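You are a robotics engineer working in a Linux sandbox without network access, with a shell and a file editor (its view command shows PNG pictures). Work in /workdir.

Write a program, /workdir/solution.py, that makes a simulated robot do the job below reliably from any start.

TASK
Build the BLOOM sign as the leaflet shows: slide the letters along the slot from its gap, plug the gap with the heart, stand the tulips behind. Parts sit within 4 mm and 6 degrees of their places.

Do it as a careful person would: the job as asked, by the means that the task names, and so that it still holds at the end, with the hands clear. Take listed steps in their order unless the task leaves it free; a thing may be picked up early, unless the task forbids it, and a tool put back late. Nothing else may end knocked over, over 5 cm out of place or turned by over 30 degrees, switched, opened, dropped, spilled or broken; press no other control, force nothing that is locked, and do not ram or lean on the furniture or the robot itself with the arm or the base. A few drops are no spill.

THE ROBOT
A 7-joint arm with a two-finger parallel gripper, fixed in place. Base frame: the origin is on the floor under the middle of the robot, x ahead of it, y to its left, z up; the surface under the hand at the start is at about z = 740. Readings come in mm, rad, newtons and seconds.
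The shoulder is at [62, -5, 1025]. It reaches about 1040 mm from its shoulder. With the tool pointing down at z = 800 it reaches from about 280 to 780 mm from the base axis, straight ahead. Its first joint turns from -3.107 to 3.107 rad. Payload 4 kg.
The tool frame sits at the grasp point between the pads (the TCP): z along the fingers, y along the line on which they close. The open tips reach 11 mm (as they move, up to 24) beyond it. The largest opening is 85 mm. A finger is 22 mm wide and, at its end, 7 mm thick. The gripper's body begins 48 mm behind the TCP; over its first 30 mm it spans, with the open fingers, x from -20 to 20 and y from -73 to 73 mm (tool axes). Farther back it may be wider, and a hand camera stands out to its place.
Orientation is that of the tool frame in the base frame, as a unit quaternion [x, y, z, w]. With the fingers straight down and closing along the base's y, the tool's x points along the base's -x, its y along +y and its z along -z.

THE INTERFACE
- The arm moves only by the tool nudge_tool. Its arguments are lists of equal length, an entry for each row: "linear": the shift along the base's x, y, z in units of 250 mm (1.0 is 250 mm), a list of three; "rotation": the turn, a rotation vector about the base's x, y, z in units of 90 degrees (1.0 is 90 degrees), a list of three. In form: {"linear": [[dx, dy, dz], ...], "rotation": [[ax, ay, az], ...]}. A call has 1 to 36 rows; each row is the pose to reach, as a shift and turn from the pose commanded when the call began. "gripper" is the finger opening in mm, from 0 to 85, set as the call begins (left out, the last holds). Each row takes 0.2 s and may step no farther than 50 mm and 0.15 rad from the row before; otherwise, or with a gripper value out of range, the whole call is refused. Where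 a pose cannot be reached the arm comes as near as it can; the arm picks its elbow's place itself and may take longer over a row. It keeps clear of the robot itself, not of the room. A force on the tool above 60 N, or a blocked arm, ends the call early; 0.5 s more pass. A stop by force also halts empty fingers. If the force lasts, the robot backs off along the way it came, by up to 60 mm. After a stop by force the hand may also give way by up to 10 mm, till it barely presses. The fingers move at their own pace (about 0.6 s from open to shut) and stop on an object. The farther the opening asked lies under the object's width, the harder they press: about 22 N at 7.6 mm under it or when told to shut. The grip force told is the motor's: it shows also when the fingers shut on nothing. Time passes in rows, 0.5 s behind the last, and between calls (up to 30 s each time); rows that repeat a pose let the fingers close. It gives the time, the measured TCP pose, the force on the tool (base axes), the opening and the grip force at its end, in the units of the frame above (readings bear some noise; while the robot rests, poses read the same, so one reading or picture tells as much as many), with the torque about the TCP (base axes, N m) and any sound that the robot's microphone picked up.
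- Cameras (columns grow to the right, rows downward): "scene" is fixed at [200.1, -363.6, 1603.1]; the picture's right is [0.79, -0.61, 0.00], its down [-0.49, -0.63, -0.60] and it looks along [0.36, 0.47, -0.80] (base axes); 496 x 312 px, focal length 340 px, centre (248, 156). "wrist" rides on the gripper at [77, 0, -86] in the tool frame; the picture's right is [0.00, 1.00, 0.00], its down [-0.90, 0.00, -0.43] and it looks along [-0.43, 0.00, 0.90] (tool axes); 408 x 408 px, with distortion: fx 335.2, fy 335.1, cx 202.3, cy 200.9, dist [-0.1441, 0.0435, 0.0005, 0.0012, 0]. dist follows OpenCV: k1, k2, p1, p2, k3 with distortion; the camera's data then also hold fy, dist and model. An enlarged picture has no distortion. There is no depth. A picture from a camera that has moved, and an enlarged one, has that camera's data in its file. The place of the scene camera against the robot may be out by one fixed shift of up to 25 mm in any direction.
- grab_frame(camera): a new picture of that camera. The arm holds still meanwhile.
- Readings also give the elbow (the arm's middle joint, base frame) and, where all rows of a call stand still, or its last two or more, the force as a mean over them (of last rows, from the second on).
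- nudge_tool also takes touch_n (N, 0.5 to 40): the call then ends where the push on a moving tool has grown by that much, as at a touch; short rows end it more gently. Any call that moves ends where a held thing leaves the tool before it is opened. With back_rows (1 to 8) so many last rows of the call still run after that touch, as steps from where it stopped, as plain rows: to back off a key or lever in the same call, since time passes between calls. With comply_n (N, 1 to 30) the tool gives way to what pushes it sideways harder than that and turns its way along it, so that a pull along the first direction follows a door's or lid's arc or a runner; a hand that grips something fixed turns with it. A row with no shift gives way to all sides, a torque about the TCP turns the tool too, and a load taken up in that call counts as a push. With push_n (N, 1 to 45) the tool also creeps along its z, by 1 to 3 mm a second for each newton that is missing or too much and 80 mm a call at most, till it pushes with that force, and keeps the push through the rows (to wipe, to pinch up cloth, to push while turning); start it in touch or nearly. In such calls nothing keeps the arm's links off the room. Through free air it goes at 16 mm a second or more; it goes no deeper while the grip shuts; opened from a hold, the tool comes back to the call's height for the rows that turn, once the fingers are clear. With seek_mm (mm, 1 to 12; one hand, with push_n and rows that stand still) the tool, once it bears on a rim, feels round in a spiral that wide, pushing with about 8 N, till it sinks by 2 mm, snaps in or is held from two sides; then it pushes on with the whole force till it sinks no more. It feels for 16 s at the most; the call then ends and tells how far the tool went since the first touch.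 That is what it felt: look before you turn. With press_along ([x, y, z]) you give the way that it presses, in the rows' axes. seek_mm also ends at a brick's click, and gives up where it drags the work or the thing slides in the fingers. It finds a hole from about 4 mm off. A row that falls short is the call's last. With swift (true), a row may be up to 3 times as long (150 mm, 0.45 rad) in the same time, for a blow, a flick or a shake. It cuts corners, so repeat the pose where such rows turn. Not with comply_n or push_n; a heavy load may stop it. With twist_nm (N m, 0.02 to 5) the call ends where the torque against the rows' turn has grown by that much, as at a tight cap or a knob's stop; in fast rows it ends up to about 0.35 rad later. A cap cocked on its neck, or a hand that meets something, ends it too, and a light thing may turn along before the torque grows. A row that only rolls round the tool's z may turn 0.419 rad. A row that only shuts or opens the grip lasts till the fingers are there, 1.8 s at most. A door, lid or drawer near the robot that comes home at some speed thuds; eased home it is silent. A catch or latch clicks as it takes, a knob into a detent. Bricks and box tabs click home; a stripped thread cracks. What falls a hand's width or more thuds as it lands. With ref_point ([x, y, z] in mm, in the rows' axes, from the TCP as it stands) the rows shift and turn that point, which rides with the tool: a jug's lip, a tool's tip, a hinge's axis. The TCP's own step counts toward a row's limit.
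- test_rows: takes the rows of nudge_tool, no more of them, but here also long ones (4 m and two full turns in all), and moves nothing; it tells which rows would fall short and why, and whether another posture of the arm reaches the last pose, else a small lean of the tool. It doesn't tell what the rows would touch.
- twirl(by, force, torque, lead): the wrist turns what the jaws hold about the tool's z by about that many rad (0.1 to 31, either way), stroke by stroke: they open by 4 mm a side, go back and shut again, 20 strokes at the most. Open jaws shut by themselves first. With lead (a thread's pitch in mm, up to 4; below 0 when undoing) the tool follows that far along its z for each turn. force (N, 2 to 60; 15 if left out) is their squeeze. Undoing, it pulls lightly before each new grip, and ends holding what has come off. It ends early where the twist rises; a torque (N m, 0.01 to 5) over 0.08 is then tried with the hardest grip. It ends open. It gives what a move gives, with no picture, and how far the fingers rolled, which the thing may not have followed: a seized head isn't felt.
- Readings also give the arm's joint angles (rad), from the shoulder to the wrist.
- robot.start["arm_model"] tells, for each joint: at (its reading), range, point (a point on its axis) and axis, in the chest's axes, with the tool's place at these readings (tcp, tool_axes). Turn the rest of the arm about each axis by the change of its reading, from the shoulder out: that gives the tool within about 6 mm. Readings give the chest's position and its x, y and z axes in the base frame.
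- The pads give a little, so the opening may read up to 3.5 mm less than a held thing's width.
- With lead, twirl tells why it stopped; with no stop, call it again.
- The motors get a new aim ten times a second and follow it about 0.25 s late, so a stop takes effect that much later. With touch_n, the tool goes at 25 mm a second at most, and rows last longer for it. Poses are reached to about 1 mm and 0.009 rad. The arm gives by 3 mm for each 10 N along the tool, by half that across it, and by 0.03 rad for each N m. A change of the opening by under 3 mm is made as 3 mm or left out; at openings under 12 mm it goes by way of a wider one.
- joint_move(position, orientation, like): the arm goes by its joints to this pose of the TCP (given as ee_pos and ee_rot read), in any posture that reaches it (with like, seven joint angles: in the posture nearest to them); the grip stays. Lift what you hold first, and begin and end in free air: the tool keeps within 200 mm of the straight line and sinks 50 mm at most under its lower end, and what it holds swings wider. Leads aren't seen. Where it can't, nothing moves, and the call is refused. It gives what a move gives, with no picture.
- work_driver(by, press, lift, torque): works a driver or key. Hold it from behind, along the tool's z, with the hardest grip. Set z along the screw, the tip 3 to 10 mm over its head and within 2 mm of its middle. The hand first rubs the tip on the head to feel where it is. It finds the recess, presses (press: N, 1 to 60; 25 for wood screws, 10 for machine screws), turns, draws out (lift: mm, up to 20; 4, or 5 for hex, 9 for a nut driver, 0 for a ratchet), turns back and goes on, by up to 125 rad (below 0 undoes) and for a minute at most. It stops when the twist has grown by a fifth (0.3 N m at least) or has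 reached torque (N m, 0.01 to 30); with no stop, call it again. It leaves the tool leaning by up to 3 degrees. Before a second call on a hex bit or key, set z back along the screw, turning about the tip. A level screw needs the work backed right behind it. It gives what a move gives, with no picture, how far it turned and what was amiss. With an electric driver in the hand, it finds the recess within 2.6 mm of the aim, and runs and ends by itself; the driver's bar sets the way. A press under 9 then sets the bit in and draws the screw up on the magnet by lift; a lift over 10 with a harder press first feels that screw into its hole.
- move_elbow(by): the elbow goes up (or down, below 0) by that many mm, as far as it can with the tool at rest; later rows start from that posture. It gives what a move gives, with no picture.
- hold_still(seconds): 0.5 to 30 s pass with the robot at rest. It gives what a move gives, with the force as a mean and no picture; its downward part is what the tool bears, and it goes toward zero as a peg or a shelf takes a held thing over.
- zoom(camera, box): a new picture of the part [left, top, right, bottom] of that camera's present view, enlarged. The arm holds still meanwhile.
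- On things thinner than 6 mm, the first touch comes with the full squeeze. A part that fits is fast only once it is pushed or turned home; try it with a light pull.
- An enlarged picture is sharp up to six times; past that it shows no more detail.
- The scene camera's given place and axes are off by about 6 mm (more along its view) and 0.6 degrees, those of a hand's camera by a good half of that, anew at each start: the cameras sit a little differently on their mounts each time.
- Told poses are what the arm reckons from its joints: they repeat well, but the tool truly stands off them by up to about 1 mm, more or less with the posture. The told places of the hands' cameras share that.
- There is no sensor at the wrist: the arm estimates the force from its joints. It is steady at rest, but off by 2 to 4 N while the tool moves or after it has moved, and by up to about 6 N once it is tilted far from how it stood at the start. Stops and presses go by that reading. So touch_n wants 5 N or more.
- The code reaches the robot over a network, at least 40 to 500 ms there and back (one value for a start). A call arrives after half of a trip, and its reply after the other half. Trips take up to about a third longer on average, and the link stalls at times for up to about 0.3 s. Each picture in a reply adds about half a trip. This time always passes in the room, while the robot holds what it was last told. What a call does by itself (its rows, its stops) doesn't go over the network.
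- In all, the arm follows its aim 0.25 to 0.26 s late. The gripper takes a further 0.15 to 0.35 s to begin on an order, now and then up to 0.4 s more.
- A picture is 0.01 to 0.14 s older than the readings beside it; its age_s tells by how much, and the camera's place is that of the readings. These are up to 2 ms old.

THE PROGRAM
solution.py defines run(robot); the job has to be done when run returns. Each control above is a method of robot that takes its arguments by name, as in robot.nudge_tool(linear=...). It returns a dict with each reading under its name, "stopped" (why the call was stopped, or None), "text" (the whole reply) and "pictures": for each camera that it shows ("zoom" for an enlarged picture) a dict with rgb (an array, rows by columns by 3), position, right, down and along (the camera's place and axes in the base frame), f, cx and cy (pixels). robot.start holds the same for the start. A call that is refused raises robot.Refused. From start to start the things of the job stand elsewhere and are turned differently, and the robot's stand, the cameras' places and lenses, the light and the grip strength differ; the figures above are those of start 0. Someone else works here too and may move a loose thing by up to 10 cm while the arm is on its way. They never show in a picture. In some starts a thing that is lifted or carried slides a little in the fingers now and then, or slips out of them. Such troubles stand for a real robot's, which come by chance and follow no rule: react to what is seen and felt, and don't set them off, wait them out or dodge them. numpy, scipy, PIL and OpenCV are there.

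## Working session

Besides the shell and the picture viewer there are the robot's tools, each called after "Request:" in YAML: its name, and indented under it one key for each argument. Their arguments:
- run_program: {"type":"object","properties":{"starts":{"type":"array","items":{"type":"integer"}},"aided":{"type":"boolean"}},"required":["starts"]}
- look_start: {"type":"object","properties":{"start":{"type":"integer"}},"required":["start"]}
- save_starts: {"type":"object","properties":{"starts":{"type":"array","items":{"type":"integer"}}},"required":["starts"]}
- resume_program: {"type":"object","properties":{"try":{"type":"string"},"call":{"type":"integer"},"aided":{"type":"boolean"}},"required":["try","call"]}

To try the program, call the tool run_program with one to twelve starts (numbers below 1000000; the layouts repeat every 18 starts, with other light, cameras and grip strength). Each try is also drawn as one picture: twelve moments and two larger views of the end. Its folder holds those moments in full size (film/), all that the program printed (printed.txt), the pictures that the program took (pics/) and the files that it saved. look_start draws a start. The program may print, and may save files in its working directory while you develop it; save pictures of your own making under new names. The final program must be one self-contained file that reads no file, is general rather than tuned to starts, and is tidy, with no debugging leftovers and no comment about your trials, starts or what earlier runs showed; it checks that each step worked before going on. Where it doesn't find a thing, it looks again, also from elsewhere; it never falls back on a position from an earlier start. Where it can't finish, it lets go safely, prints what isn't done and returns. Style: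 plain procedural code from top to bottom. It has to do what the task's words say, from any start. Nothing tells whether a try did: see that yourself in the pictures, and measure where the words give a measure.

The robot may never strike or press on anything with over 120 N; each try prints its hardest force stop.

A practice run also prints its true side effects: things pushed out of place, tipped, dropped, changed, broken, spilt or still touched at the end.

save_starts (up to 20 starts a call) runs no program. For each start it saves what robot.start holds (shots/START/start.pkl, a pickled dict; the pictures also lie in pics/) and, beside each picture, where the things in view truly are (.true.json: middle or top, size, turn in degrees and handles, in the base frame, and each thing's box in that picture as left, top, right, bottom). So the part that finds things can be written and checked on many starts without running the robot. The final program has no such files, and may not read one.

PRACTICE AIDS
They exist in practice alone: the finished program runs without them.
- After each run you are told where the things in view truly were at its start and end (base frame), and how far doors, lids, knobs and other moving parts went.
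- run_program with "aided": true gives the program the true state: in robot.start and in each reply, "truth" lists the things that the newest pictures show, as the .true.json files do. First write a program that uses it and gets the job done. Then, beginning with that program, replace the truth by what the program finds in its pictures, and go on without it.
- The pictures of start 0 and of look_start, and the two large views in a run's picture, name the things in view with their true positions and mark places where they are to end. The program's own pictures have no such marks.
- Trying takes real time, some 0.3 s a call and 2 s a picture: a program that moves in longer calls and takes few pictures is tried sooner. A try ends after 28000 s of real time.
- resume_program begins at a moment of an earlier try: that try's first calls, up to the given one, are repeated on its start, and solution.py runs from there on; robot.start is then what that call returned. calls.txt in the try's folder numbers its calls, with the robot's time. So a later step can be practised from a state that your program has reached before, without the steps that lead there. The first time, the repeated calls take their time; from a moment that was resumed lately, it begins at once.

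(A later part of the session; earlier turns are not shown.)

```bash
cd /workdir; ls; wc -l src/*.py; cat src/10_head.py src/15_shapes.py
```

```text
__pycache__
cal.py
dev.py
hooks.py
lib0.py
logtail.py
mk.sh
mm.py
mont.py
pics
pk.py
rec1.py
rect.py
runs
shots
solution.py
src
start0
t1.py
t10.py
t11.py
t12.py
t13.py
t2.py
t3.py
t4.py
t5.py
t6.py
t7.py
t8.py
t9.py
v
x7.npy
  122 src/10_head.py
  107 src/15_shapes.py
  188 src/20_arm.py
  133 src/30_cam.py
  163 src/40_fit.py
  252 src/50_survey.py
  144 src/60_plan.py
  213 src/70_act.py
   79 src/80_run.py
 1401 total
"""Builds the BLOOM sign: letters along the slot, the heart in the gap, the tulips behind.

Lengths are in mm and poses are 4x4 matrices in the base frame. The plinth's frame lies in the
middle of its top, with x to the reader's right and y to the back.
"""
from types import SimpleNamespace

import cv2
import numpy as np
from scipy import ndimage
from scipy.optimize import least_squares, linear_sum_assignment, minimize
from scipy.spatial.transform import Rotation

# What the leaflet shows, from left to right.
WORD = ["B", "L", "O", "O", "M"]
TULIPS = ["red", "yellow", "purple"]

# The furniture.
TABLE_GUESS = 740.0
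TABLE_RGB = np.array([147.0, 159.0, 144.0])
PLINTH_SIZE = (372.0, 90.0, 30.0)
CLEAT_SIZE, CLEAT_X = (60.0, 131.0, 12.0), 176.5
RACK_SIZE = (200.0, 50.0, 30.0)
LEAFLET_SIZE, LEAFLET_LEAN = (430.0, 4.0, 300.0), 26.0
HOLES = np.array([[-112.0, 24.0, 0.0], [0.0, 24.0, 0.0], [112.0, 24.0, 0.0]])
HOLE_RADIUS, HOLE_DEPTH = 4.25, 22.0
SLOT_Y, SLOT_END, SLOT_DEPTH, GAP_X, PITCH = -18.0, -172.0, 18.0, 140.0, 56.0

# Colours: hue, how far it may be off, least and most saturation.
COLOURS = {"blue": (210, 20, 0.3, 1), "pink": (343, 17, 0.27, 1), "red": (2, 11, 0.38, 1),
           "yellow": (52, 12, 0.46, 1), "purple": (266, 22, 0.27, 1), "green": (108, 30, 0.26, 1),
           "orange": (26, 9, 0.35, 1), "pale": (39, 15, 0.15, 0.47), "table": (130, 60, 0.055, 0.24)}
GOOD_FIT, POOR_FIT = 0.6, 0.35

# The arm and the hand.
UPPER_ARM, FOREARM, WRIST_TO_TCP = 421.0, 314.5, 310.0
FINGERTIP, HOVER, REGRIP_COST = 11.0, 80.0, 8.0
CAMERA_AT = np.array([77.0, 0.0, -86.0])
CAMERA_ALONG = np.array([-0.43, 0.0, 0.903])
POINT_DOWN = np.diag([1.0, -1.0, -1.0])
UP = np.array([0.0, 0.0, 1.0])

world = SimpleNamespace()


class Setback(Exception):
    """A step did not work; the job may go on after a new look."""


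# ---------------------------------------------------------------- geometry

def pose(position=(0, 0, 0), axes=np.eye(3)):
    matrix = np.eye(4)
    matrix[:3, :3], matrix[:3, 3] = axes, position
    return matrix


def turn(axes, *degrees):
    return Rotation.from_euler(axes, degrees if len(axes) > 1 else degrees[0], degrees=True).as_matrix()


def spin(vector):
    return cv2.Rodrigues(np.array(vector, float))[0]


def spin_between(start, end):
    """The shortest rotation vector that takes one unit vector to another."""
    axis = np.cross(start, end)
    sine = np.linalg.norm(axis)
    return axis * np.arctan2(sine, np.dot(start, end)) / max(sine, 1e-9)


def apply(matrix, points):
    return np.asarray(points, float) @ matrix[:3, :3].T + matrix[:3, 3]


def shifted(matrix, shift):
    matrix = matrix.copy()
    matrix[..., :3, 3] += shift
    return matrix


def turned_about(point, axes):
    return pose(point, axes) @ pose(-np.asarray(point))


def unit(vector):
    return vector / np.linalg.norm(vector, axis=-1, keepdims=True)


def wrap(angle):
    return (angle + np.pi) % (2 * np.pi) - np.pi


def heading(vector):
    return np.degrees(np.arctan2(vector[1], vector[0]))


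def angle_between(first, second):
    return np.degrees(np.arccos(np.clip(np.dot(unit(first), unit(second)), -1, 1)))


def box(frame, centre, size):
    """An obstacle: its pose and its half sizes."""
    return frame @ pose(centre), np.array(size, float) / 2


def box_corners(obstacle):
    frame, half = obstacle
    return apply(frame, half * np.array([(x, y, z) for x in (-1, 1) for y in (-1, 1) for z in (-1, 1)]))


def distance_to(boxes, points):
    """How far each point is from the nearest of the boxes (below 0 inside)."""
    nearest = np.full(points.shape[:-1], np.inf)
    for frame, half in boxes:
        over = np.abs((points - frame[:3, 3]) @ frame[:3, :3]) - half
        outside = np.linalg.norm(np.maximum(over, 0), axis=-1)
        nearest = np.minimum(nearest, outside + np.minimum(over.max(-1), 0))
    return nearest


# ---------------------------------------------------------------- the things' shapes

def mirrored(half):
    return half + [(-x, z) for x, z in half[::-1] if x]


def oval(quarter, middle):
    half = [(x, middle - z) for x, z in quarter[::-1]] + [(x, middle + z) for x, z in quarter[1:]]
    return mirrored(half)


# Outlines (x, z) from the middle of the foot's underside, each followed by its holes.
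OUTLINES = {
    "B": [[(-26, 20), (-26, 33.6), (-22.7, 33.6), (-22.7, 70.4), (-26, 70.4), (-26, 84), (12, 83.8), (17.7, 81.2),
           (22.1, 77), (24.8, 70), (23.9, 61.2), (20.8, 56.4), (13.1, 52.1), (18.9, 50.3), (23.4, 46.4),
           (26, 39), (25.1, 30.1), (22.1, 25.3), (15.8, 21.5), (8, 20)],
          [(-2.8, 57.1), (2.5, 57.5), (4.9, 61), (4.9, 66.5), (2.5, 70), (-2.8, 70.4)],
          [(-2.8, 33.6), (3, 34), (5.4, 37.5), (5.4, 43.7), (3, 47.2), (-2.8, 47.6)]],
    "L": [[(-26, 20), (-26, 33.5), (-21.9, 33.5), (-21.9, 70.4), (-26, 70.4), (-26, 84), (9.5, 84), (9.5, 70.4),
           (1.7, 70.4), (1.7, 33.5), (9.1, 33.5), (9.1, 41.5), (26, 41.5), (26, 20)]],
    "O": [oval([(26, 0), (25.2, 9), (23, 18.7), (17.8, 26), (9.3, 31), (0, 32)], 51),
          oval([(4.5, 0), (4, 14), (0, 17.8)], 51)],
    "M": [[(-26, 20), (-26, 33.5), (-23.6, 33.5), (-23.6, 70.4), (-26, 70.4), (-26, 84), (-4.4, 84), (0.4, 58.9),
           (5.1, 84), (26, 84), (26, 70.4), (23.6, 70.4), (23.6, 33.5), (26, 33.5), (26, 20), (8.1, 20),
           (8.1, 33.5), (10.3, 33.5), (10.3, 61), (2.8, 21), (-4.7, 21), (-12.2, 59), (-12.3, 33.5),
           (-10.4, 33.5), (-10.4, 20)]],
    "heart": [mirrored([(0, 18), (8, 18), (8, 25.9), (19.4, 35.3), (24, 41.3), (26, 49), (23.9, 56.2), (18.1, 60.8),
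                        (10.6, 61.5), (4, 58.2), (0, 50.9)])]}
THICKNESS = 14.0
TULIP_LENGTH, HEAD_AT, HEAD_RADIUS, STEM_RADIUS = 144.0, 124.0, 16.0, 4.0
HEAD_PROFILE = [(9, 104), (13, 109), (15.5, 116), (16, 124), (14.5, 135), (12, 142)]


def solids(*clouds):
    """A layer of one colour made of convex solids, each given by its points."""
    ends = np.cumsum([len(cloud) for cloud in clouds])
    return SimpleNamespace(points=np.vstack(clouds), faces=[],
                           solids=[np.arange(end - len(cloud), end) for cloud, end in zip(clouds, ends)])


def cut_out(rings):
    """A layer of one colour cut from a board: its two faces and the strips of its edge."""
    flat = np.vstack(rings)
    count, outer = len(flat), np.arange(len(rings[0]))
    face = np.split(np.arange(count), np.cumsum([len(ring) for ring in rings])[:-1])
    return SimpleNamespace(points=np.vstack([np.insert(flat, 1, y, axis=1) for y in (-THICKNESS / 2, THICKNESS / 2)]),
                           faces=[face, [ring + count for ring in face]],
                           solids=[np.array([i, j, j + count, i + count]) for i, j in zip(outer, np.roll(outer, 1))])


def lathed(profile):
    angles = np.radians(np.arange(0, 360, 22.5))
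    return np.array([(radius * np.cos(a), radius * np.sin(a), z) for radius, z in profile for a in angles])


def make_shape(kind, layers, boxes, balls=(), rests=()):
    """`layers` has the main colour first; `rests` are the ways in which the thing can lie on a table."""
    colour = next(iter(layers))
    points = layers[colour].points
    return SimpleNamespace(kind=kind, colour=colour, layers=layers, boxes=boxes, balls=np.array(balls, float),
                           rests=rests, middle=(points.min(0) + points.max(0)) / 2,
                           points=np.vstack([layer.points for layer in layers.values()]))


def block_shape(kind):
    """A letter or the heart on its foot."""
    if kind == "heart":
        colour, length, top, slope, foot = "pink", 62, 61.5, 6.6, [((0, 0, 9), (62, 24, 18))]
    else:
        colour, length, top, slope = "blue", 56, 84, 3.7
        foot = [((0, 0, 3.75), (56, 24, 7.5)), ((0, 0, 14), (56, THICKNESS, 14))]
    layers = {colour: cut_out(OUTLINES[kind]), "pale": solids(*[box_corners(box(np.eye(4), *b)) for b in foot])}
    balls = [(x, 0, z, 12) for x in np.linspace(11 - length / 2, length / 2 - 11, 3)
             for z in np.linspace(12, top - 10, 4)]
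    rests = [np.eye(3), turn("x", 90 + slope), turn("x", -90 - slope), turn("y", 90), turn("y", -90), turn("x", 180)]
    shape = make_shape(kind, layers, foot + [((0, 0, top / 2), (52, THICKNESS, top))], balls, rests)
    shape.length, shape.top = length, top
    return shape


def tulip_shape(colour):
    """A tulip, from the tip of its stem up."""
    layers = {colour: solids(lathed(HEAD_PROFILE)), "green": solids(lathed([(3, 0), (4, 1.5), (4, 104)]))}
    boxes = [((0, 0, 52), (7.5, 7.5, 104)), ((0, 0, HEAD_AT), (29, 29, 40))]
    balls = [(0, 0, z, STEM_RADIUS) for z in range(4, 104, 8)] + [(0, 0, z, 15.5) for z in (119, 129)]
    return make_shape("tulip", layers, boxes, balls, [turn("y", -84.3)])


def top_only(shape):
    """The shape with its main colour alone."""
    return SimpleNamespace(**vars(shape) | {"layers": {shape.colour: shape.layers[shape.colour]}})


def rack_shape():
    block = (0, 0, -RACK_SIZE[2] / 2), RACK_SIZE
    return make_shape("rack", {"pale": solids(box_corners(box(np.eye(4), *block)))}, [block])


SHAPES = {kind: block_shape(kind) for kind in OUTLINES} | {colour: tulip_shape(colour) for colour in TULIPS}
RACK = rack_shape()

# Where the parts belong, in the plinth's frame.
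GAP = pose((GAP_X, SLOT_Y, -SLOT_DEPTH))
HOMES = [(name, pose((SLOT_END + PITCH * (i + 0.5), SLOT_Y, -SLOT_DEPTH))) for i, name in enumerate(WORD)]
HOMES += [("heart", GAP)] + [(name, pose(hole - HOLE_DEPTH * UP)) for name, hole in zip(TULIPS, HOLES)]
```

```bash
cd /workdir; cat src/20_arm.py src/30_cam.py
```

```text
# ---------------------------------------------------------------- the arm

def tool_pose():
    return pose(world.reading["ee_pos"], Rotation.from_quat(world.reading["ee_rot"]).as_matrix())


def tool_axes(side, pitch=0.0):
    """Fingers down, the camera toward the heading `side`, the fingers leaning that way by `pitch`."""
    return turn("ZY", side, -pitch) @ POINT_DOWN


def bearing(point):
    return heading(point - world.shoulder)


def posture(tools):
    """With the elbow up: the wrist's distance from the shoulder, its bend and its roll."""
    wrist = tools[..., :3, 3] - WRIST_TO_TCP * tools[..., :3, 2] - world.shoulder
    x, y, z = np.moveaxis(wrist, -1, 0)
    stretch, out = np.linalg.norm(wrist, axis=-1), np.hypot(x, y)
    cosine = (stretch ** 2 + FOREARM ** 2 - UPPER_ARM ** 2) / (2 * stretch * FOREARM)
    slope = np.arctan2(z, out) - np.arccos(np.clip(cosine, -1, 1))
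    forearm = np.stack([x / out * np.cos(slope), y / out * np.cos(slope), np.sin(slope)], -1)
    x, y, z = np.moveaxis(np.einsum("...i,...ij->...j", forearm, tools[..., :3, :3]), -1, 0)
    return stretch, np.arccos(np.clip(z, -1, 1)), np.arctan2(y, x)


def reachable(tools):
    stretch, bend, roll = posture(tools)
    return (stretch > 290) & (stretch < 718) & (bend > 0.35) & (bend < 1.92) & (np.abs(roll) < 2.85)


def finger_advance(opening):
    """How far the fingertips stand out beyond where they are when fully open."""
    return np.sqrt(57.5 ** 2 - (opening / 2 - 5.5) ** 2) - 44


def hand_balls(opening):
    """The hand as balls (x, y, z, radius) in the tool frame."""
    y, ahead = opening / 2, finger_advance(opening)
    balls = [(x, y + 3.6, z + ahead, 3.8) for x in (-8, 0, 8) for z in (8, 0, -8, -16, -23)]
    balls += [(x, y + 8, ahead - 28, 9) for x in (-11, 11)]
    balls += [(x, y / 2 + 10, ahead / 2 - 52, 9) for x in (-11, 11)]
    balls += [(x, (y + 25) * (1 - f) + 60 * f, (ahead - 40) * (1 - f) + (1.5 * ahead - 87) * f, 9)
              for x in (-6, 6) for f in (0, 0.33, 0.66, 1)]
    balls += [(x, -y, z, radius) for x, y, z, radius in balls]
    balls += [(0, y, -72, 24) for y in (-22, 0, 22)] + [(0, 0, z, 42) for z in (-108, -130)]
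    balls += [(0, 0, z, 48) for z in range(-160, -320, -30)]
    balls += [(82, 0, -98, 22), (55, 0, -112, 13)] + [(60, y, -150, 24) for y in (-32, 0, 32)]
    balls += [(-48, y, z, 19) for y in (-7, 7) for z in (-90, -112)]
    return np.array(balls, float)


def things(ignore=None):
    """The furniture and the loose parts as boxes."""
    boxes = list(world.furniture)
    for part in world.parts:
        if part is not ignore and part is not world.held and part.pose is not None:
            boxes += [box(part.pose, *piece) for piece in part.shape.boxes]
    return boxes


def obstacles():
    return things() + [box(np.eye(4), (0, 0, world.table - 50), (4000, 4000, 100))]


def ball_centres(tools, balls):
    tools = np.asarray(tools)
    return balls[:, :3] @ tools[:, :3, :3].transpose(0, 2, 1) + tools[:, None, :3, 3]


def clearance(tools, balls, boxes):
    """For each tool pose, the least distance between the balls and the boxes."""
    return (distance_to(boxes, ball_centres(tools, balls)) - balls[:, 3]).min(1)


def load_balls():
    """What the hand holds as balls in the tool frame."""
    if world.held is None:
        return np.zeros((0, 4))
    balls = world.held.shape.balls
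    return np.column_stack([apply(world.in_hand, balls[:, :3]), balls[:, 3]])


def follow(poses, **options):
    """Sends poses as rows. Returns whether the arm got to the last one without being stopped."""
    base = tool_pose()
    for first in range(0, len(poses), 36):
        rows = poses[first:first + 36]
        turns = [Rotation.from_matrix(row[:3, :3] @ base[:3, :3].T).as_rotvec() for row in rows]
        world.reading = world.robot.nudge_tool(
            linear=[((row[:3, 3] - base[:3, 3]) / 250).tolist() for row in rows],
            rotation=[(vector / (np.pi / 2)).tolist() for vector in turns], **options)
        base = rows[-1]
        if world.reading["stopped"] or "out of reach" in world.reading["text"]:
            return False
    return True


def straight(start, goal, step=40.0):
    shift = goal[:3, 3] - start[:3, 3]
    vector = Rotation.from_matrix(goal[:3, :3] @ start[:3, :3].T).as_rotvec()
    count = int(max(np.linalg.norm(shift) / step, np.linalg.norm(vector) / 0.12)) + 1
    return [pose(start[:3, 3] + shift * f, spin(vector * f) @ start[:3, :3])
            for f in np.arange(1, count + 1) / count]


def move(goal, step=40.0, **options):
    return follow(straight(tool_pose(), goal, step), **options)


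def move_by(shift, step=40.0, **options):
    return move(shifted(tool_pose(), np.array(shift, float)), step, **options)


def settle(goal):
    """Takes out what a move has left of its error."""
    for _ in range(4):
        if not move(goal, 15) or np.linalg.norm(tool_pose()[:3, 3] - goal[:3, 3]) < 0.3:
            break


def set_fingers(opening):
    follow([tool_pose()], gripper=float(opening))
    return world.reading["gripper_width"]


def to_polar(tool, roll_near):
    """A pose as the wrist's bearing and radius, the TCP's height, the tool's lean (2) and its roll."""
    wrist = tool[:3, 3] - WRIST_TO_TCP * tool[:3, 2] - world.shoulder
    azimuth = np.arctan2(wrist[1], wrist[0])
    axes = spin(-azimuth * UP) @ tool[:3, :3]
    lean = spin_between(-UP, axes[:, 2])
    roll = np.radians(heading(spin(-lean) @ axes[:, 0]))
    return np.array([azimuth, np.hypot(wrist[0], wrist[1]), tool[2, 3], lean[0], lean[1],
                     roll_near + wrap(roll - roll_near)])


def from_polar(polar):
    azimuth, radius, height, lean_x, lean_y, roll = polar
    axes = spin(azimuth * UP) @ spin([lean_x, lean_y, 0]) @ spin(roll * UP) @ POINT_DOWN
    position = world.shoulder + radius * np.array([np.cos(azimuth), np.sin(azimuth), 0]) + WRIST_TO_TCP * axes[:, 2]
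    return pose((position[0], position[1], height), axes)


def within_reach(polar):
    """The same pose, drawn in or pushed out as far as the arm needs it."""
    rise = polar[2] + WRIST_TO_TCP * np.cos(np.hypot(polar[3], polar[4])) - world.shoulder[2]
    radius = np.clip(polar[1], np.sqrt(max(280 ** 2 - rise ** 2, 0)), np.sqrt(max(720 ** 2 - rise ** 2, 0)))
    return np.r_[polar[0], radius, polar[2:]]


def swing(start, end):
    """Rows between two polar poses, the last one twice so that the corner is not cut."""
    change = end - start
    angle = abs(change[0]) + np.hypot(change[3], change[4])
    length = abs(change[0]) * max(start[1], end[1]) + np.hypot(change[1], change[2]) + WRIST_TO_TCP * angle
    count = int(max(length / 46, (angle + abs(change[5])) / 0.14)) + 1
    return [from_polar(within_reach(start + change * min(i / count, 1))) for i in range(1, count + 2)]


def travel(goal, opening=None, margin=22.0):
    """Goes to a pose in free air, rising on the way as far as the things on the table call for."""
    options = {} if opening is None else {"gripper": float(opening)}
    width = min(max(world.reading["gripper_width"], opening or 0), 85)
    balls, boxes = np.vstack([hand_balls(width), load_balls()]), obstacles()
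    start = to_polar(tool_pose(), world.reading["joint angles"][6])
    end = to_polar(goal, posture(goal)[2])
    at_start, at_end = np.minimum(clearance([tool_pose(), goal], balls, boxes) - 3, margin)
    best = None
    for height in [None] + list(np.arange(min(start[2], end[2]), world.table + 400, 30)):
        if height is None:
            legs = [([], margin), (swing(start, end), margin), ([], margin)]
        else:
            over = [np.r_[polar[:2], max(polar[2], height), polar[3:]] for polar in (start, end)]
            legs = [(swing(start, over[0]) if height > start[2] else [], at_start), (swing(*over), margin),
                    (swing(over[1], end) if height > end[2] else [], at_end)]
        spare = min(clearance(rows, balls, boxes).min() - needed for rows, needed in legs if rows)
        if best is None or spare > best[0] + 0.5:
            best = spare, sum((rows for rows, _ in legs), [])
        if spare >= 0:
            break
    if clearance(best[1], balls, boxes).min() < min(at_start, at_end, 4):
        raise Setback("no free way for the arm")
    if not follow(best[1], **options) or np.linalg.norm(tool_pose()[:3, 3] - goal[:3, 3]) > 8:
        raise Setback("the arm did not get where it was sent")


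# ---------------------------------------------------------------- pictures

def make_view(picture, on_wrist=True):
    """A picture with its camera; `free` marks the pixels that the fingers do not hide."""
    focal = np.array([picture["f"], picture.get("fy", picture["f"])])
    told = pose(picture["position"], np.column_stack([picture["right"], picture["down"], picture["along"]]))
    view = SimpleNamespace(rgb=picture["rgb"], told=told, focal=focal, on_wrist=on_wrist, masks={},
                           centre=np.array([picture["cx"], picture["cy"]]) - 0.5, dist=picture.get("dist"),
                           free=np.ones(picture["rgb"].shape[:2], np.uint8), range=None)
    view.taken = np.zeros_like(view.free)
    mount_camera(view, world.camera_fix)
    if on_wrist:
        view.tool = tool_pose()
        balls = hand_balls(min(world.reading["gripper_width"], 85))
        balls = balls[balls[:, 2] > -75]
        pixels, depths = project(view, apply(view.tool, balls[:, :3]))
        for pixel, depth, radius in zip(pixels, depths, balls[:, 3]):
            cv2.circle(view.free, tuple(int(v) for v in pixel), int((radius + 1.5) * focal[0] / depth), 0, -1)
    return view


def mount_camera(view, fix):
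    view.camera = view.told @ fix if view.on_wrist else view.told
    view.eye = view.camera[:3, 3]


def project(view, points):
    """Pixels and depths of points."""
    local = (points - view.eye) @ view.camera[:3, :3]
    depth = local[..., 2]
    flat = np.clip(local[..., :2] / np.maximum(depth, 5)[..., None], -3, 3)
    if view.dist is not None:
        k1, k2, p1, p2 = view.dist[:4]
        squared = (flat ** 2).sum(-1, keepdims=True)
        flat = flat * (1 + k1 * squared + k2 * squared ** 2 + 2 * (flat @ [[p2], [p1]])) + squared * [p2, p1]
    return flat * view.focal + view.centre, depth


def sight_line(view, pixel):
    """The unit direction in which a pixel looks."""
    flat = (np.asarray(pixel, float) - view.centre) / view.focal
    if view.dist is not None:
        flat = cv2.undistortPoints(flat.reshape(1, 1, 2), np.eye(3), np.array(view.dist, float)).ravel()
    return unit(view.camera[:3, :3] @ np.append(flat, 1))


def sample(view, image, points):
    """The image's values where a 2-D array of points shows, and whether it shows there."""
    pixels, depth = project(view, points)
    pixels = pixels.astype(np.float32)
    shown = (cv2.remap(view.free, pixels, None, cv2.INTER_NEAREST) > 0) & (depth > 5)
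    return cv2.remap(image, pixels, None, cv2.INTER_LINEAR), shown


def look():
    return make_view(world.robot.grab_frame(camera="wrist")["pictures"]["wrist"])


def look_closely(points, border=12):
    """An enlarged picture of the part of the present view that holds the points."""
    wide = world.overview[0]
    pixels = project(wide, apply(wide.tool @ np.linalg.inv(tool_pose()), points))[0]
    size = min(wide.free.shape)
    half = int(np.clip(np.ptp(pixels, axis=0).max() / 2 + border, size / 10, size / 2))
    u, v = np.clip((pixels.min(0) + pixels.max(0)) / 2, half, size - half).astype(int).tolist()
    reply = world.robot.zoom(camera="wrist", box=[u - half, v - half, u + half, v + half])
    return make_view(reply["pictures"]["zoom"])


def viewpoint(target, side, pitch, distance):
    """The tool pose that has the target in the middle of the wrist picture."""
    axes = tool_axes(side, pitch)
    return pose(target - axes @ (CAMERA_AT + distance * CAMERA_ALONG), axes)


def balance_light(views):
    """Sets the colour gains by the table, which fills most of the middle of these pictures."""
    middles = [view.rgb[np.ix_(*[np.arange(size // 4, size * 3 // 4) for size in view.free.shape])] for view in views]
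    world.gains = TABLE_RGB / np.median(np.vstack([middle.reshape(-1, 3) for middle in middles]), axis=0)


def colour_mask(view, colour):
    """1 where the picture has this colour."""
    if colour not in view.masks:
        balanced = (view.rgb * world.gains / 255).astype(np.float32)
        hue, saturation, value = cv2.split(cv2.cvtColor(balanced, cv2.COLOR_RGB2HSV))
        middle, spread, least, most = COLOURS[colour]
        near = np.abs((hue - middle + 180) % 360 - 180) <= spread
        view.masks[colour] = (near & (saturation >= least) & (saturation <= most) & (value > 0.07)).astype(np.float32)
    return view.masks[colour]


def level_grid(low, high, height, cell):
    x, y = np.meshgrid(np.arange(low[0], high[0], cell), np.arange(low[1], high[1], cell))
    return np.stack([x, y, np.full_like(x, height)], -1)


def agreement(views, colour, points):
    """For each point, the share of the views that show the colour there, and how many show the point."""
    hits, seen = np.zeros(points.shape[:-1], np.float32), np.zeros(points.shape[:-1], np.float32)
    for view in views:
        values, shown = sample(view, colour_mask(view, colour), points)
        hits += values * shown
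        seen += shown
    return hits / np.maximum(seen, 1), seen


def find_slab(views, colour, size, allowed, cell=4.0):
    """Finds a block of this colour and size on the table. Returns the pose of its top, or None."""
    points = level_grid(world.shoulder - 1000, world.shoulder + 1000, world.table + size[2], cell)
    share, ground = agreement(views, colour, points)[0] * allowed(points), agreement(views, "table", points)[0]
    reach = int(size[0] / 2 / cell) + 20
    x, y = np.meshgrid(*[np.arange(-reach, reach + 1) * cell] * 2)
    best = 0.3, None
    for yaw in np.radians(np.arange(0, 180, 3)):
        outside = np.maximum(np.abs(x * np.cos(yaw) + y * np.sin(yaw)) - size[0] / 2,
                             np.abs(y * np.cos(yaw) - x * np.sin(yaw)) - size[1] / 2)
        top, rim, around = [(inside / inside.sum()).astype(np.float32)
                            for inside in (outside < 0, np.abs(outside - 12) < 12, np.abs(outside - 45) < 20)]
        match = cv2.filter2D(share, -1, top - rim) * np.minimum(cv2.filter2D(ground, -1, around) / 0.4, 1)
        if match.max() > best[0]:
            best = match.max(), pose(points.reshape(-1, 3)[match.argmax()], spin(yaw * UP))
    slab = best[1]
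    if slab is not None and slab[:3, 1] @ (slab[:3, 3] - world.shoulder) < 0:
        slab = slab @ pose(axes=turn("z", 180))
    return slab


def in_work_area(points):
    radius = np.linalg.norm(points[..., :2] - world.shoulder[:2], axis=-1)
    return (radius > 220) & (radius < 890)
```

```bash
cd /workdir; cat src/40_fit.py src/50_survey.py
```

```text
# ---------------------------------------------------------------- fitting shapes to pictures

def silhouette(view, layer, frame):
    """The window of the picture that a layer covers and its mask there, or None."""
    pixels, depth = project(view, apply(frame, layer.points))
    low = np.maximum(pixels.min(0), 0).astype(int)
    high = np.minimum(pixels.max(0) + 2, view.free.shape[::-1]).astype(int)
    if depth.min() < 20 or (high <= low).any():
        return None
    canvas = np.zeros((high - low)[::-1], np.uint8)
    pixels = ((pixels - low) * 16).astype(np.int32)
    for solid in layer.solids:
        cv2.fillConvexPoly(canvas, cv2.convexHull(pixels[solid]), 1, shift=4)
    for face in layer.faces:
        cv2.fillPoly(canvas, [pixels[ring] for ring in face], 1, shift=4)
    return np.s_[low[1]:high[1], low[0]:high[0]], canvas


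def evidence(view, colour, main):
    """1 where the picture has the colour, -1 where not, 0 where the main colour or a known thing may hide it."""
    if (colour, main) not in view.masks:
        mask = colour_mask(view, colour)
        votes = (2 * mask - 1) * view.free * (1 - view.taken)
        if colour != main:
            votes *= 1 - colour_mask(view, main) * (1 - mask)
        view.masks[colour, main] = cv2.GaussianBlur(votes, None, 1.0)
    return view.masks[colour, main]


def take(views, shape, frame):
    """Marks a thing's pixels as explained, so that no other thing is fitted to them."""
    for view in views:
        drawn = silhouette(view, shape.layers[shape.colour], frame)
        if drawn:
            canvas = np.zeros_like(view.taken)
            canvas[drawn[0]] = drawn[1]
            view.taken |= cv2.dilate(canvas, np.ones((3, 3))) & (colour_mask(view, shape.colour) > 0)
            view.masks = {key: mask for key, mask in view.masks.items() if key in COLOURS}


def support(views, shape, frame, colour):
    """The evidence under one layer's silhouettes and their visible area, both in square mm."""
    total = area = 0.0
    middle = apply(frame, shape.middle)
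    for view in views:
        drawn = silhouette(view, shape.layers[colour], frame)
        if drawn:
            window, canvas = drawn
            scale = (view.range or np.linalg.norm(middle - view.eye)) ** 2 / view.focal[0] ** 2
            total += scale * float((evidence(view, colour, shape.colour)[window] * canvas).sum())
            area += scale * np.count_nonzero(view.free[window] & canvas)
    return total, area


def score(views, shape, frame):
    return sum(support(views, shape, frame, colour)[0] * (0.5 if colour == "pale" else 1) for colour in shape.layers)


def quality(views, shape, frame, colour=None):
    """From -1 to 1: how well the pictures bear out the thing at this pose."""
    total, area = support(views, shape, frame, colour or shape.colour)
    return total / max(area, 300)


def showing(views, point):
    """The views that have the point well inside, each told how far away it is."""
    chosen = []
    for view in views:
        pixel, view.range = project(view, point)
        if view.range > 30 and (pixel > -10).all() and (pixel < np.array(view.free.shape[::-1]) + 10).all():
            chosen.append(view)
    return chosen


# Ways to move a pose, each as a shift and a turn in the base frame.
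SLIDING = np.eye(6)[[0, 1, 5]]
FREELY = np.eye(6)


def refine(views, shape, frame, ways, step=4.0, precision=0.1):
    """Moves a pose in the given ways to where its silhouettes fit best. Returns the score and the pose."""
    pivot = apply(frame, shape.middle)
    lever = np.linalg.norm(shape.points - shape.middle, axis=1).max() * 0.6

    def moved(amounts):
        motion = amounts @ ways
        return shifted(turned_about(pivot, spin(motion[3:] / lever)) @ frame, motion[:3])

    simplex = step * (np.eye(len(ways) + 1, len(ways), -1) - 1 / (len(ways) + 1))
    result = minimize(lambda amounts: -score(views, shape, moved(amounts)), simplex[0], method="Nelder-Mead",
                      options={"initial_simplex": simplex, "xatol": precision, "fatol": 1e9, "maxfev": 70 * len(ways)})
    return -result.fun, moved(result.x)


def find_hole(view, centre):
    """The pixel of the middle of a round hole near this point of the plinth's top, or None."""
    brightness = (view.rgb[..., 0].astype(np.float32) / 255) ** 2
    grid = level_grid(centre - 16, centre + 16, centre[2], 0.5)
    patch, shown = sample(view, brightness, grid)
    radius = np.hypot(*np.meshgrid(*[np.arange(-6.5, 7, 0.5)] * 2))
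    match = cv2.matchTemplate(patch, (radius > HOLE_RADIUS).astype(np.float32), cv2.TM_CCOEFF_NORMED)
    row, column = np.array(np.unravel_index(match.argmax(), match.shape)) + 13
    if match.max() < 0.6 or not shown[row - 12:row + 13, column - 12:column + 13].all():
        return None
    angles, radii = np.radians(np.arange(0, 360, 7.5)), np.arange(1.5, 7.1, 0.1)
    spokes = np.column_stack([np.cos(angles), np.sin(angles), 0 * angles])
    rise = np.maximum(np.diff(sample(view, brightness, grid[row, column] + spokes[:, None] * radii[:, None])[0]), 0)
    edges = (rise ** 3 @ (radii[1:] - 0.05)) / ((rise ** 3).sum(1) + 1e-20)
    circle = least_squares(lambda c: spokes[:, :2] @ c[:2] + c[2] - edges, [0, 0, HOLE_RADIUS],
                           loss="cauchy", f_scale=0.15)
    if np.mean(np.abs(circle.fun) < 0.35) < 0.65 or abs(circle.x[2] - HOLE_RADIUS) > 0.7:
        return None
    return project(view, grid[row, column] + np.append(circle.x[:2], 0))[0]


def sighted_holes(views):
    found = [(view, hole, find_hole(view, apply(world.plinth, hole))) for view in views for hole in HOLES]
    return [sighting for sighting in found if sighting[2] is not None]


def hole_errors(sightings, plinth):
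    """By how many mm the holes of a plinth at this pose miss the sightings."""
    errors = []
    for view, hole, seen in sightings:
        pixel, depth = project(view, apply(plinth, hole))
        errors.extend((pixel - seen) * depth / view.focal)
    return np.array(errors)


def moved_plinth(x, y, along_ends, z=0.0):
    return world.plinth @ pose((x, y, z), spin(UP * along_ends / HOLES[-1, 0]))


def calibrate(views):
    """Works out the wrist camera's true mounting and the plinth's pose from the plinth's holes."""
    sightings = sighted_holes(views)
    if len(sightings) < 10:
        raise Setback("the plinth's holes are not seen")

    def errors(values):
        world.camera_fix = pose(values[4:7], spin(values[7:] / 300))
        for view in views:
            mount_camera(view, world.camera_fix)
        return np.r_[hole_errors(sightings, moved_plinth(*values[:4])), 0.05 * values[4:]]

    result = least_squares(errors, np.zeros(10), loss="soft_l1", f_scale=0.3)
    if np.median(np.abs(errors(result.x))) > 0.6:
        raise Setback("the pictures of the plinth do not agree")
    world.plinth = moved_plinth(*result.x[:4])
    world.table = world.plinth[2, 3] - PLINTH_SIZE[2]


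def update_plinth(views):
    """Follows the plinth within the play of its cleats. Returns how many holes were seen."""
    sightings = sighted_holes(views)
    if sightings:
        result = least_squares(lambda values: np.r_[hole_errors(sightings, moved_plinth(*values)),
                                                    values * (0.05, 0.05, 0.4)], np.zeros(3))
        if np.abs(result.x).max() < 5:
            world.plinth = moved_plinth(*result.x)
    return len(sightings)


# ---------------------------------------------------------------- finding things

def on_table(azimuth, radius, height=0.0):
    return np.append(world.shoulder[:2] + radius * turn("z", azimuth)[:2, 0], world.table + height)


def survey_pictures(azimuth):
    """Two arcs of pictures from high above the table."""
    views = []
    stops = [(450, offset, 33) for offset in (48, 24, 0, -24, -48)]
    stops += [(640, offset, 35) for offset in (-45, -27, -9, 9, 27, 45)]
    if wrap(np.radians(bearing(tool_pose()[:3, 3]) - azimuth)) < 0:
        stops = [(radius, -offset, pitch) for radius, offset, pitch in stops]
    for radius, offset, pitch in stops:
        axes = tool_axes(azimuth + offset, pitch)
        travel(pose(on_table(azimuth + offset, radius, 410) - axes @ CAMERA_AT, axes), 85)
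        views.append(look())
    return views


def fixed_boxes():
    """The plinth and the cleats that hold it."""
    length, width, height = PLINTH_SIZE
    cleats = [box(world.plinth, (x, 0, CLEAT_SIZE[2] / 2 - height), CLEAT_SIZE) for x in (-CLEAT_X, CLEAT_X)]
    return [box(world.plinth, (0, 0, -height / 2), PLINTH_SIZE)] + cleats


def find_rack(views):
    """The drying block as a box, or None."""
    plinth = fixed_boxes()
    rack = find_slab(views, "pale", RACK_SIZE, lambda points: in_work_area(points) & (distance_to(plinth, points) > 19))
    if rack is None:
        return None
    return box(refine(showing(views, rack[:3, 3]), RACK, rack, SLIDING)[1], *RACK.boxes[0])


def find_leaflet(views, cell=3.0):
    """The leaflet as a box, or None. Its lower edge is a long step from dark to bright behind the plinth."""
    points = apply(world.plinth, level_grid((-750, 110), (750, 350), -PLINTH_SIZE[2], cell))
    steps = seen = 0
    for view in views:
        brightness = np.log(view.rgb.mean(2, dtype=np.float32) + 20)
        (behind, shown), (ahead, also) = (sample(view, brightness, points + y * world.plinth[:3, 1]) for y in (3, -6))
        steps, seen = steps + np.clip(behind - ahead, -0.2, 0.2) * (shown & also), seen + (shown & also)
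    steps = (steps / np.maximum(seen, 1)).astype(np.float32)
    width, _, height = LEAFLET_SIZE
    reach, best = int(width / 2 / cell), (0.07, None)
    for yaw in range(-40, 41):
        end = np.rint(reach * turn("z", yaw)[:2, 0]).astype(int)
        line = cv2.line(np.zeros((2 * reach + 1,) * 2, np.float32), reach - end, reach + end, 1)
        match = cv2.filter2D(steps, -1, line / line.sum(), borderType=cv2.BORDER_CONSTANT)
        if match.max() > best[0]:
            axes = world.plinth[:3, :3] @ turn("ZX", yaw, -LEAFLET_LEAN)
            best = match.max(), box(pose(points.reshape(-1, 3)[match.argmax()], axes), (0, 0, height / 2), LEAFLET_SIZE)
    return best[1]


def find_furniture(views):
    world.furniture = fixed_boxes() + [found for found in (find_rack(views), find_leaflet(views)) if found]


def seeds(views, colour, count):
    """Up to so many places where the pictures agree on this colour, the clearest first."""
    layers = [apply(world.plinth, level_grid((-690, -330), (690, 330), height - PLINTH_SIZE[2], 6))
              for height in range(10, 170, 12)]
    points = np.array(layers)
    share, seen = agreement(views, colour, points.reshape(-1, *points.shape[2:]))
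    votes = (np.maximum(share - 0.5, 0) * np.sqrt(seen)).reshape(points.shape[:3])
    votes = ndimage.uniform_filter(votes * in_work_area(points) * (distance_to(world.furniture, points) > 4), (3, 5, 5))
    for _ in range(count):
        if votes.max() < 0.03:
            return
        seed = points.reshape(-1, 3)[votes.argmax()]
        votes[np.linalg.norm((points - seed) * (1, 1, 0.5), axis=-1) < 32] = 0
        yield seed


def resting(shape, axes, point, floor):
    """The pose with these axes that has the shape's middle over the point and stands on that height."""
    frame = pose(point - axes @ shape.middle, axes)
    return shifted(frame, UP * (floor - apply(frame, shape.points)[:, 2].min()))


def floor_under(point, upright):
    """The height of the table, of a top, or of the slot's floor under a point."""
    x, y, _ = apply(np.linalg.inv(world.plinth), point)
    if upright and abs(x) < -SLOT_END and abs(y - SLOT_Y) < 8:
        return world.plinth[2, 3] - SLOT_DEPTH
    top = np.append(point[:2], world.plinth[2, 3] - 1)
    return world.plinth[2, 3] if distance_to(world.furniture, top) < 0 else world.table


def fit_block(views, shape, seed, rests):
    """The best score and pose of a letter or the heart that rests near the seed."""
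    frames = [resting(shape, turn("z", yaw) @ rest, seed, floor_under(seed, rest[2, 2] > 0.9))
              for rest in rests for yaw in range(0, 360, 20)]
    frames.sort(key=lambda frame: -score(views, shape, frame))
    fits = [refine(views, shape, frame, SLIDING, 6, 1) for frame in frames[:2 + len(rests) // 2]]
    best = max(fits, key=lambda fit: fit[0])[1]
    turned = pose(best[:3, 3], best[:3, :3] @ turn("z", 180))
    return max((refine(views, shape, frame, SLIDING, 3, 0.3) for frame in (best, turned)), key=lambda fit: fit[0])


def tulip_ways(frame):
    return np.vstack([FREELY[:3], np.column_stack([np.zeros((2, 3)), frame[:3, :2].T])])


def fit_tulip(views, shape, seed):
    """The best score and pose of a tulip whose head is near the seed."""
    seed = apply(refine(views, top_only(shape), pose(seed - shape.middle), FREELY[:3], 8, 1)[1], shape.middle)
    turns = [turn("ZY", yaw, tilt) for tilt in (2, 8, 20, 35, 50, 65, 76, 84, 92, 100) for yaw in range(0, 360, 6)]
    frames = [pose(seed - axes @ shape.middle, axes) for axes in turns]
    frames = [frame for frame in frames if frame[2, 3] > world.table - 15]
    best = max(frames, key=lambda frame: support(views, shape, frame, "green")[0])
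    return refine(views, shape, best, tulip_ways(best), 3, 0.3)


def clearly_better(fit, other):
    return other if other[0] > fit[0] + 0.12 * abs(fit[0]) else fit


def fit_thing(views, shapes, seed):
    """For each shape, its best score and pose at the seed. The plainest way of standing there is preferred."""
    views = showing(views, seed)
    if shapes[0].kind == "tulip":
        return [fit_tulip(views, shape, seed) for shape in shapes]

    def good(fits):
        shape, (_, frame) = max(zip(shapes, fits), key=lambda pair: pair[1][0])
        return quality(views, shape, frame) > GOOD_FIT and quality(views, shape, frame, "pale") > -0.4

    fits = [fit_block(views, shape, seed, shape.rests[:1]) for shape in shapes]
    if not good(fits):
        fits = [clearly_better(fit, fit_block(views, shape, seed, shape.rests[1:])) for shape, fit in zip(shapes, fits)]
    if not good(fits):
        fits = [clearly_better(fit, refine(views, shape, fit[1], FREELY, 8, 0.5)) for shape, fit in zip(shapes, fits)]
    return fits


def find_parts(views, parts):
    """Gives each of these parts its pose, or None if it is not seen."""
    for colour in dict.fromkeys(part.shape.colour for part in parts):
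        wanted = [part for part in parts if part.shape.colour == colour]
        shapes = list({part.shape.kind: part.shape for part in wanted}.values())
        finds, sure = [], 0
        for seed in seeds(views, colour, 2 * len(wanted) + 2):
            fits = fit_thing(views, shapes, seed)
            shape, (_, frame) = max(zip(shapes, fits), key=lambda pair: pair[1][0])
            merit = quality(showing(views, seed), shape, frame)
            sure += merit > GOOD_FIT
            if merit > POOR_FIT:
                take(views, shape, frame)
                finds.append({shape.kind: fit for shape, fit in zip(shapes, fits)})
            if sure == len(wanted):
                break
        for part in wanted:
            part.pose = None
        if finds:
            scores = np.array([[fits[part.shape.kind][0] for fits in finds] for part in wanted])
            for row, column in zip(*linear_sum_assignment(-scores)):
                wanted[row].pose = finds[column][wanted[row].shape.kind][1]


def find_sign():
    """Finds the plinth, first roughly with the room's camera, and calibrates the wrist camera on its holes."""
    world.furniture = [box(np.eye(4), (0, 0, world.table), (4000, 4000, 2 * TULIP_LENGTH + 12))]
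    scene = make_view(world.robot.grab_frame(camera="scene")["pictures"]["scene"], on_wrist=False)
    balance_light([scene])
    rough = find_slab([scene], "orange", PLINTH_SIZE, in_work_area)
    for azimuth in ([] if rough is None else [bearing(rough[:3, 3])]) + [0, -80, 80]:
        views = survey_pictures(azimuth)
        balance_light(views)
        world.plinth = find_slab(views, "orange", PLINTH_SIZE, in_work_area)
        if world.plinth is not None:
            break
    else:
        raise Setback("the plinth is not seen")
    world.furniture += [found for found in [find_leaflet(views)] if found]
    holes, front, close = apply(world.plinth, HOLES), bearing(world.plinth[:3, 3]), []
    stops = [(2, side, 0, 245) for side in (150, 50, -50, -150)]
    stops += [(1, -140, 15, 330), (1, -80, -15, 350), (1, 0, 25, 300), (1, 80, -15, 350), (1, 140, 15, 330)]
    for hole, side, pitch, distance in stops:
        tool = viewpoint(holes[hole], front + side, pitch, distance)
        if reachable(tool) and clearance([tool], hand_balls(85), obstacles())[0] > 5:
            travel(tool, 85)
            close.append(look())
    for _ in range(2):
        calibrate(views + close)
    return views if abs(azimuth - front) < 8 else survey_pictures(front)


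def take_stock(views):
    """Brings the furniture and all the parts up to date with these pictures from high above."""
    world.overview = views
    find_furniture(views)
    for part in world.parts:
        if part.placed:
            part.placed = quality(showing(views, centre_of(part)), part.shape, part.pose) > POOR_FIT
        if part.placed:
            take(views, part.shape, part.pose)
    find_parts(views, [part for part in world.parts if not part.placed])


def centre_of(part):
    return apply(part.pose, part.shape.middle)


def close_viewpoints(part):
    """Two tool poses from which the camera sees a part broadside, unhidden and from different sides."""
    marks = apply(part.pose, part.shape.balls[:, :3])
    target, boxes = (marks.min(0) + marks.max(0)) / 2, things(part)
    tools = np.array([viewpoint(target, side, pitch, distance) for side in range(0, 360, 15)
                      for pitch in (25, 10, -5, -20) for distance in (250, 310)])
    tools = tools[reachable(tools)]
    tools = tools[clearance(tools, hand_balls(85), obstacles()) > 25]
    if len(tools) < 2:
        raise Setback(f"no place to look at the {part.name} from")
    eyes = tools[:, :3, :3] @ CAMERA_AT + tools[:, :3, 3]
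    sights = unit(eyes - target)
    facing = np.abs(sights @ part.pose[:3, :3])
    merit = np.sqrt(1 - facing[:, 2] ** 2) if part.shape.kind == "tulip" else facing[:, 1]
    merit = merit + 2 * np.mean([in_sight(eyes, mark, boxes) for mark in marks], axis=0)
    merit -= np.linalg.norm(eyes - target, axis=1) / 600 + np.abs(posture(tools)[2]) / 20
    first = merit.argmax()
    second = (merit + 2.5 * np.minimum(np.linalg.norm(sights - sights[first], axis=1), 0.8)).argmax()
    return tools[first], tools[second]


def hide_others(views, part):
    for other in world.parts:
        if other is not part and other.pose is not None and other.shape.colour == part.shape.colour:
            take(views, other.shape, other.pose)


def inspect(part):
    """Measures a part from close by. Returns the pictures, or None if it turned out to be another letter."""
    views = []
    for tool in close_viewpoints(part):
        travel(tool, 85)
        views.append(look_closely(apply(part.pose, part.shape.points), border=20))
    hide_others(views, part)
    alike = [other for other in world.parts if other.shape.colour == part.shape.colour and not other.placed]
    rivals = list({other.name: other for other in alike + [part]}.values())
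    fits = fit_thing(views, [rival.shape for rival in rivals], centre_of(part))
    winner, (_, frame) = max(zip(rivals, fits), key=lambda pair: pair[1][0])
    if quality(views, winner.shape, frame) < GOOD_FIT:
        raise Setback(f"the {part.name} is not where it was")
    part.pose = winner.pose
    winner.pose = frame
    return views if winner is part else None
```

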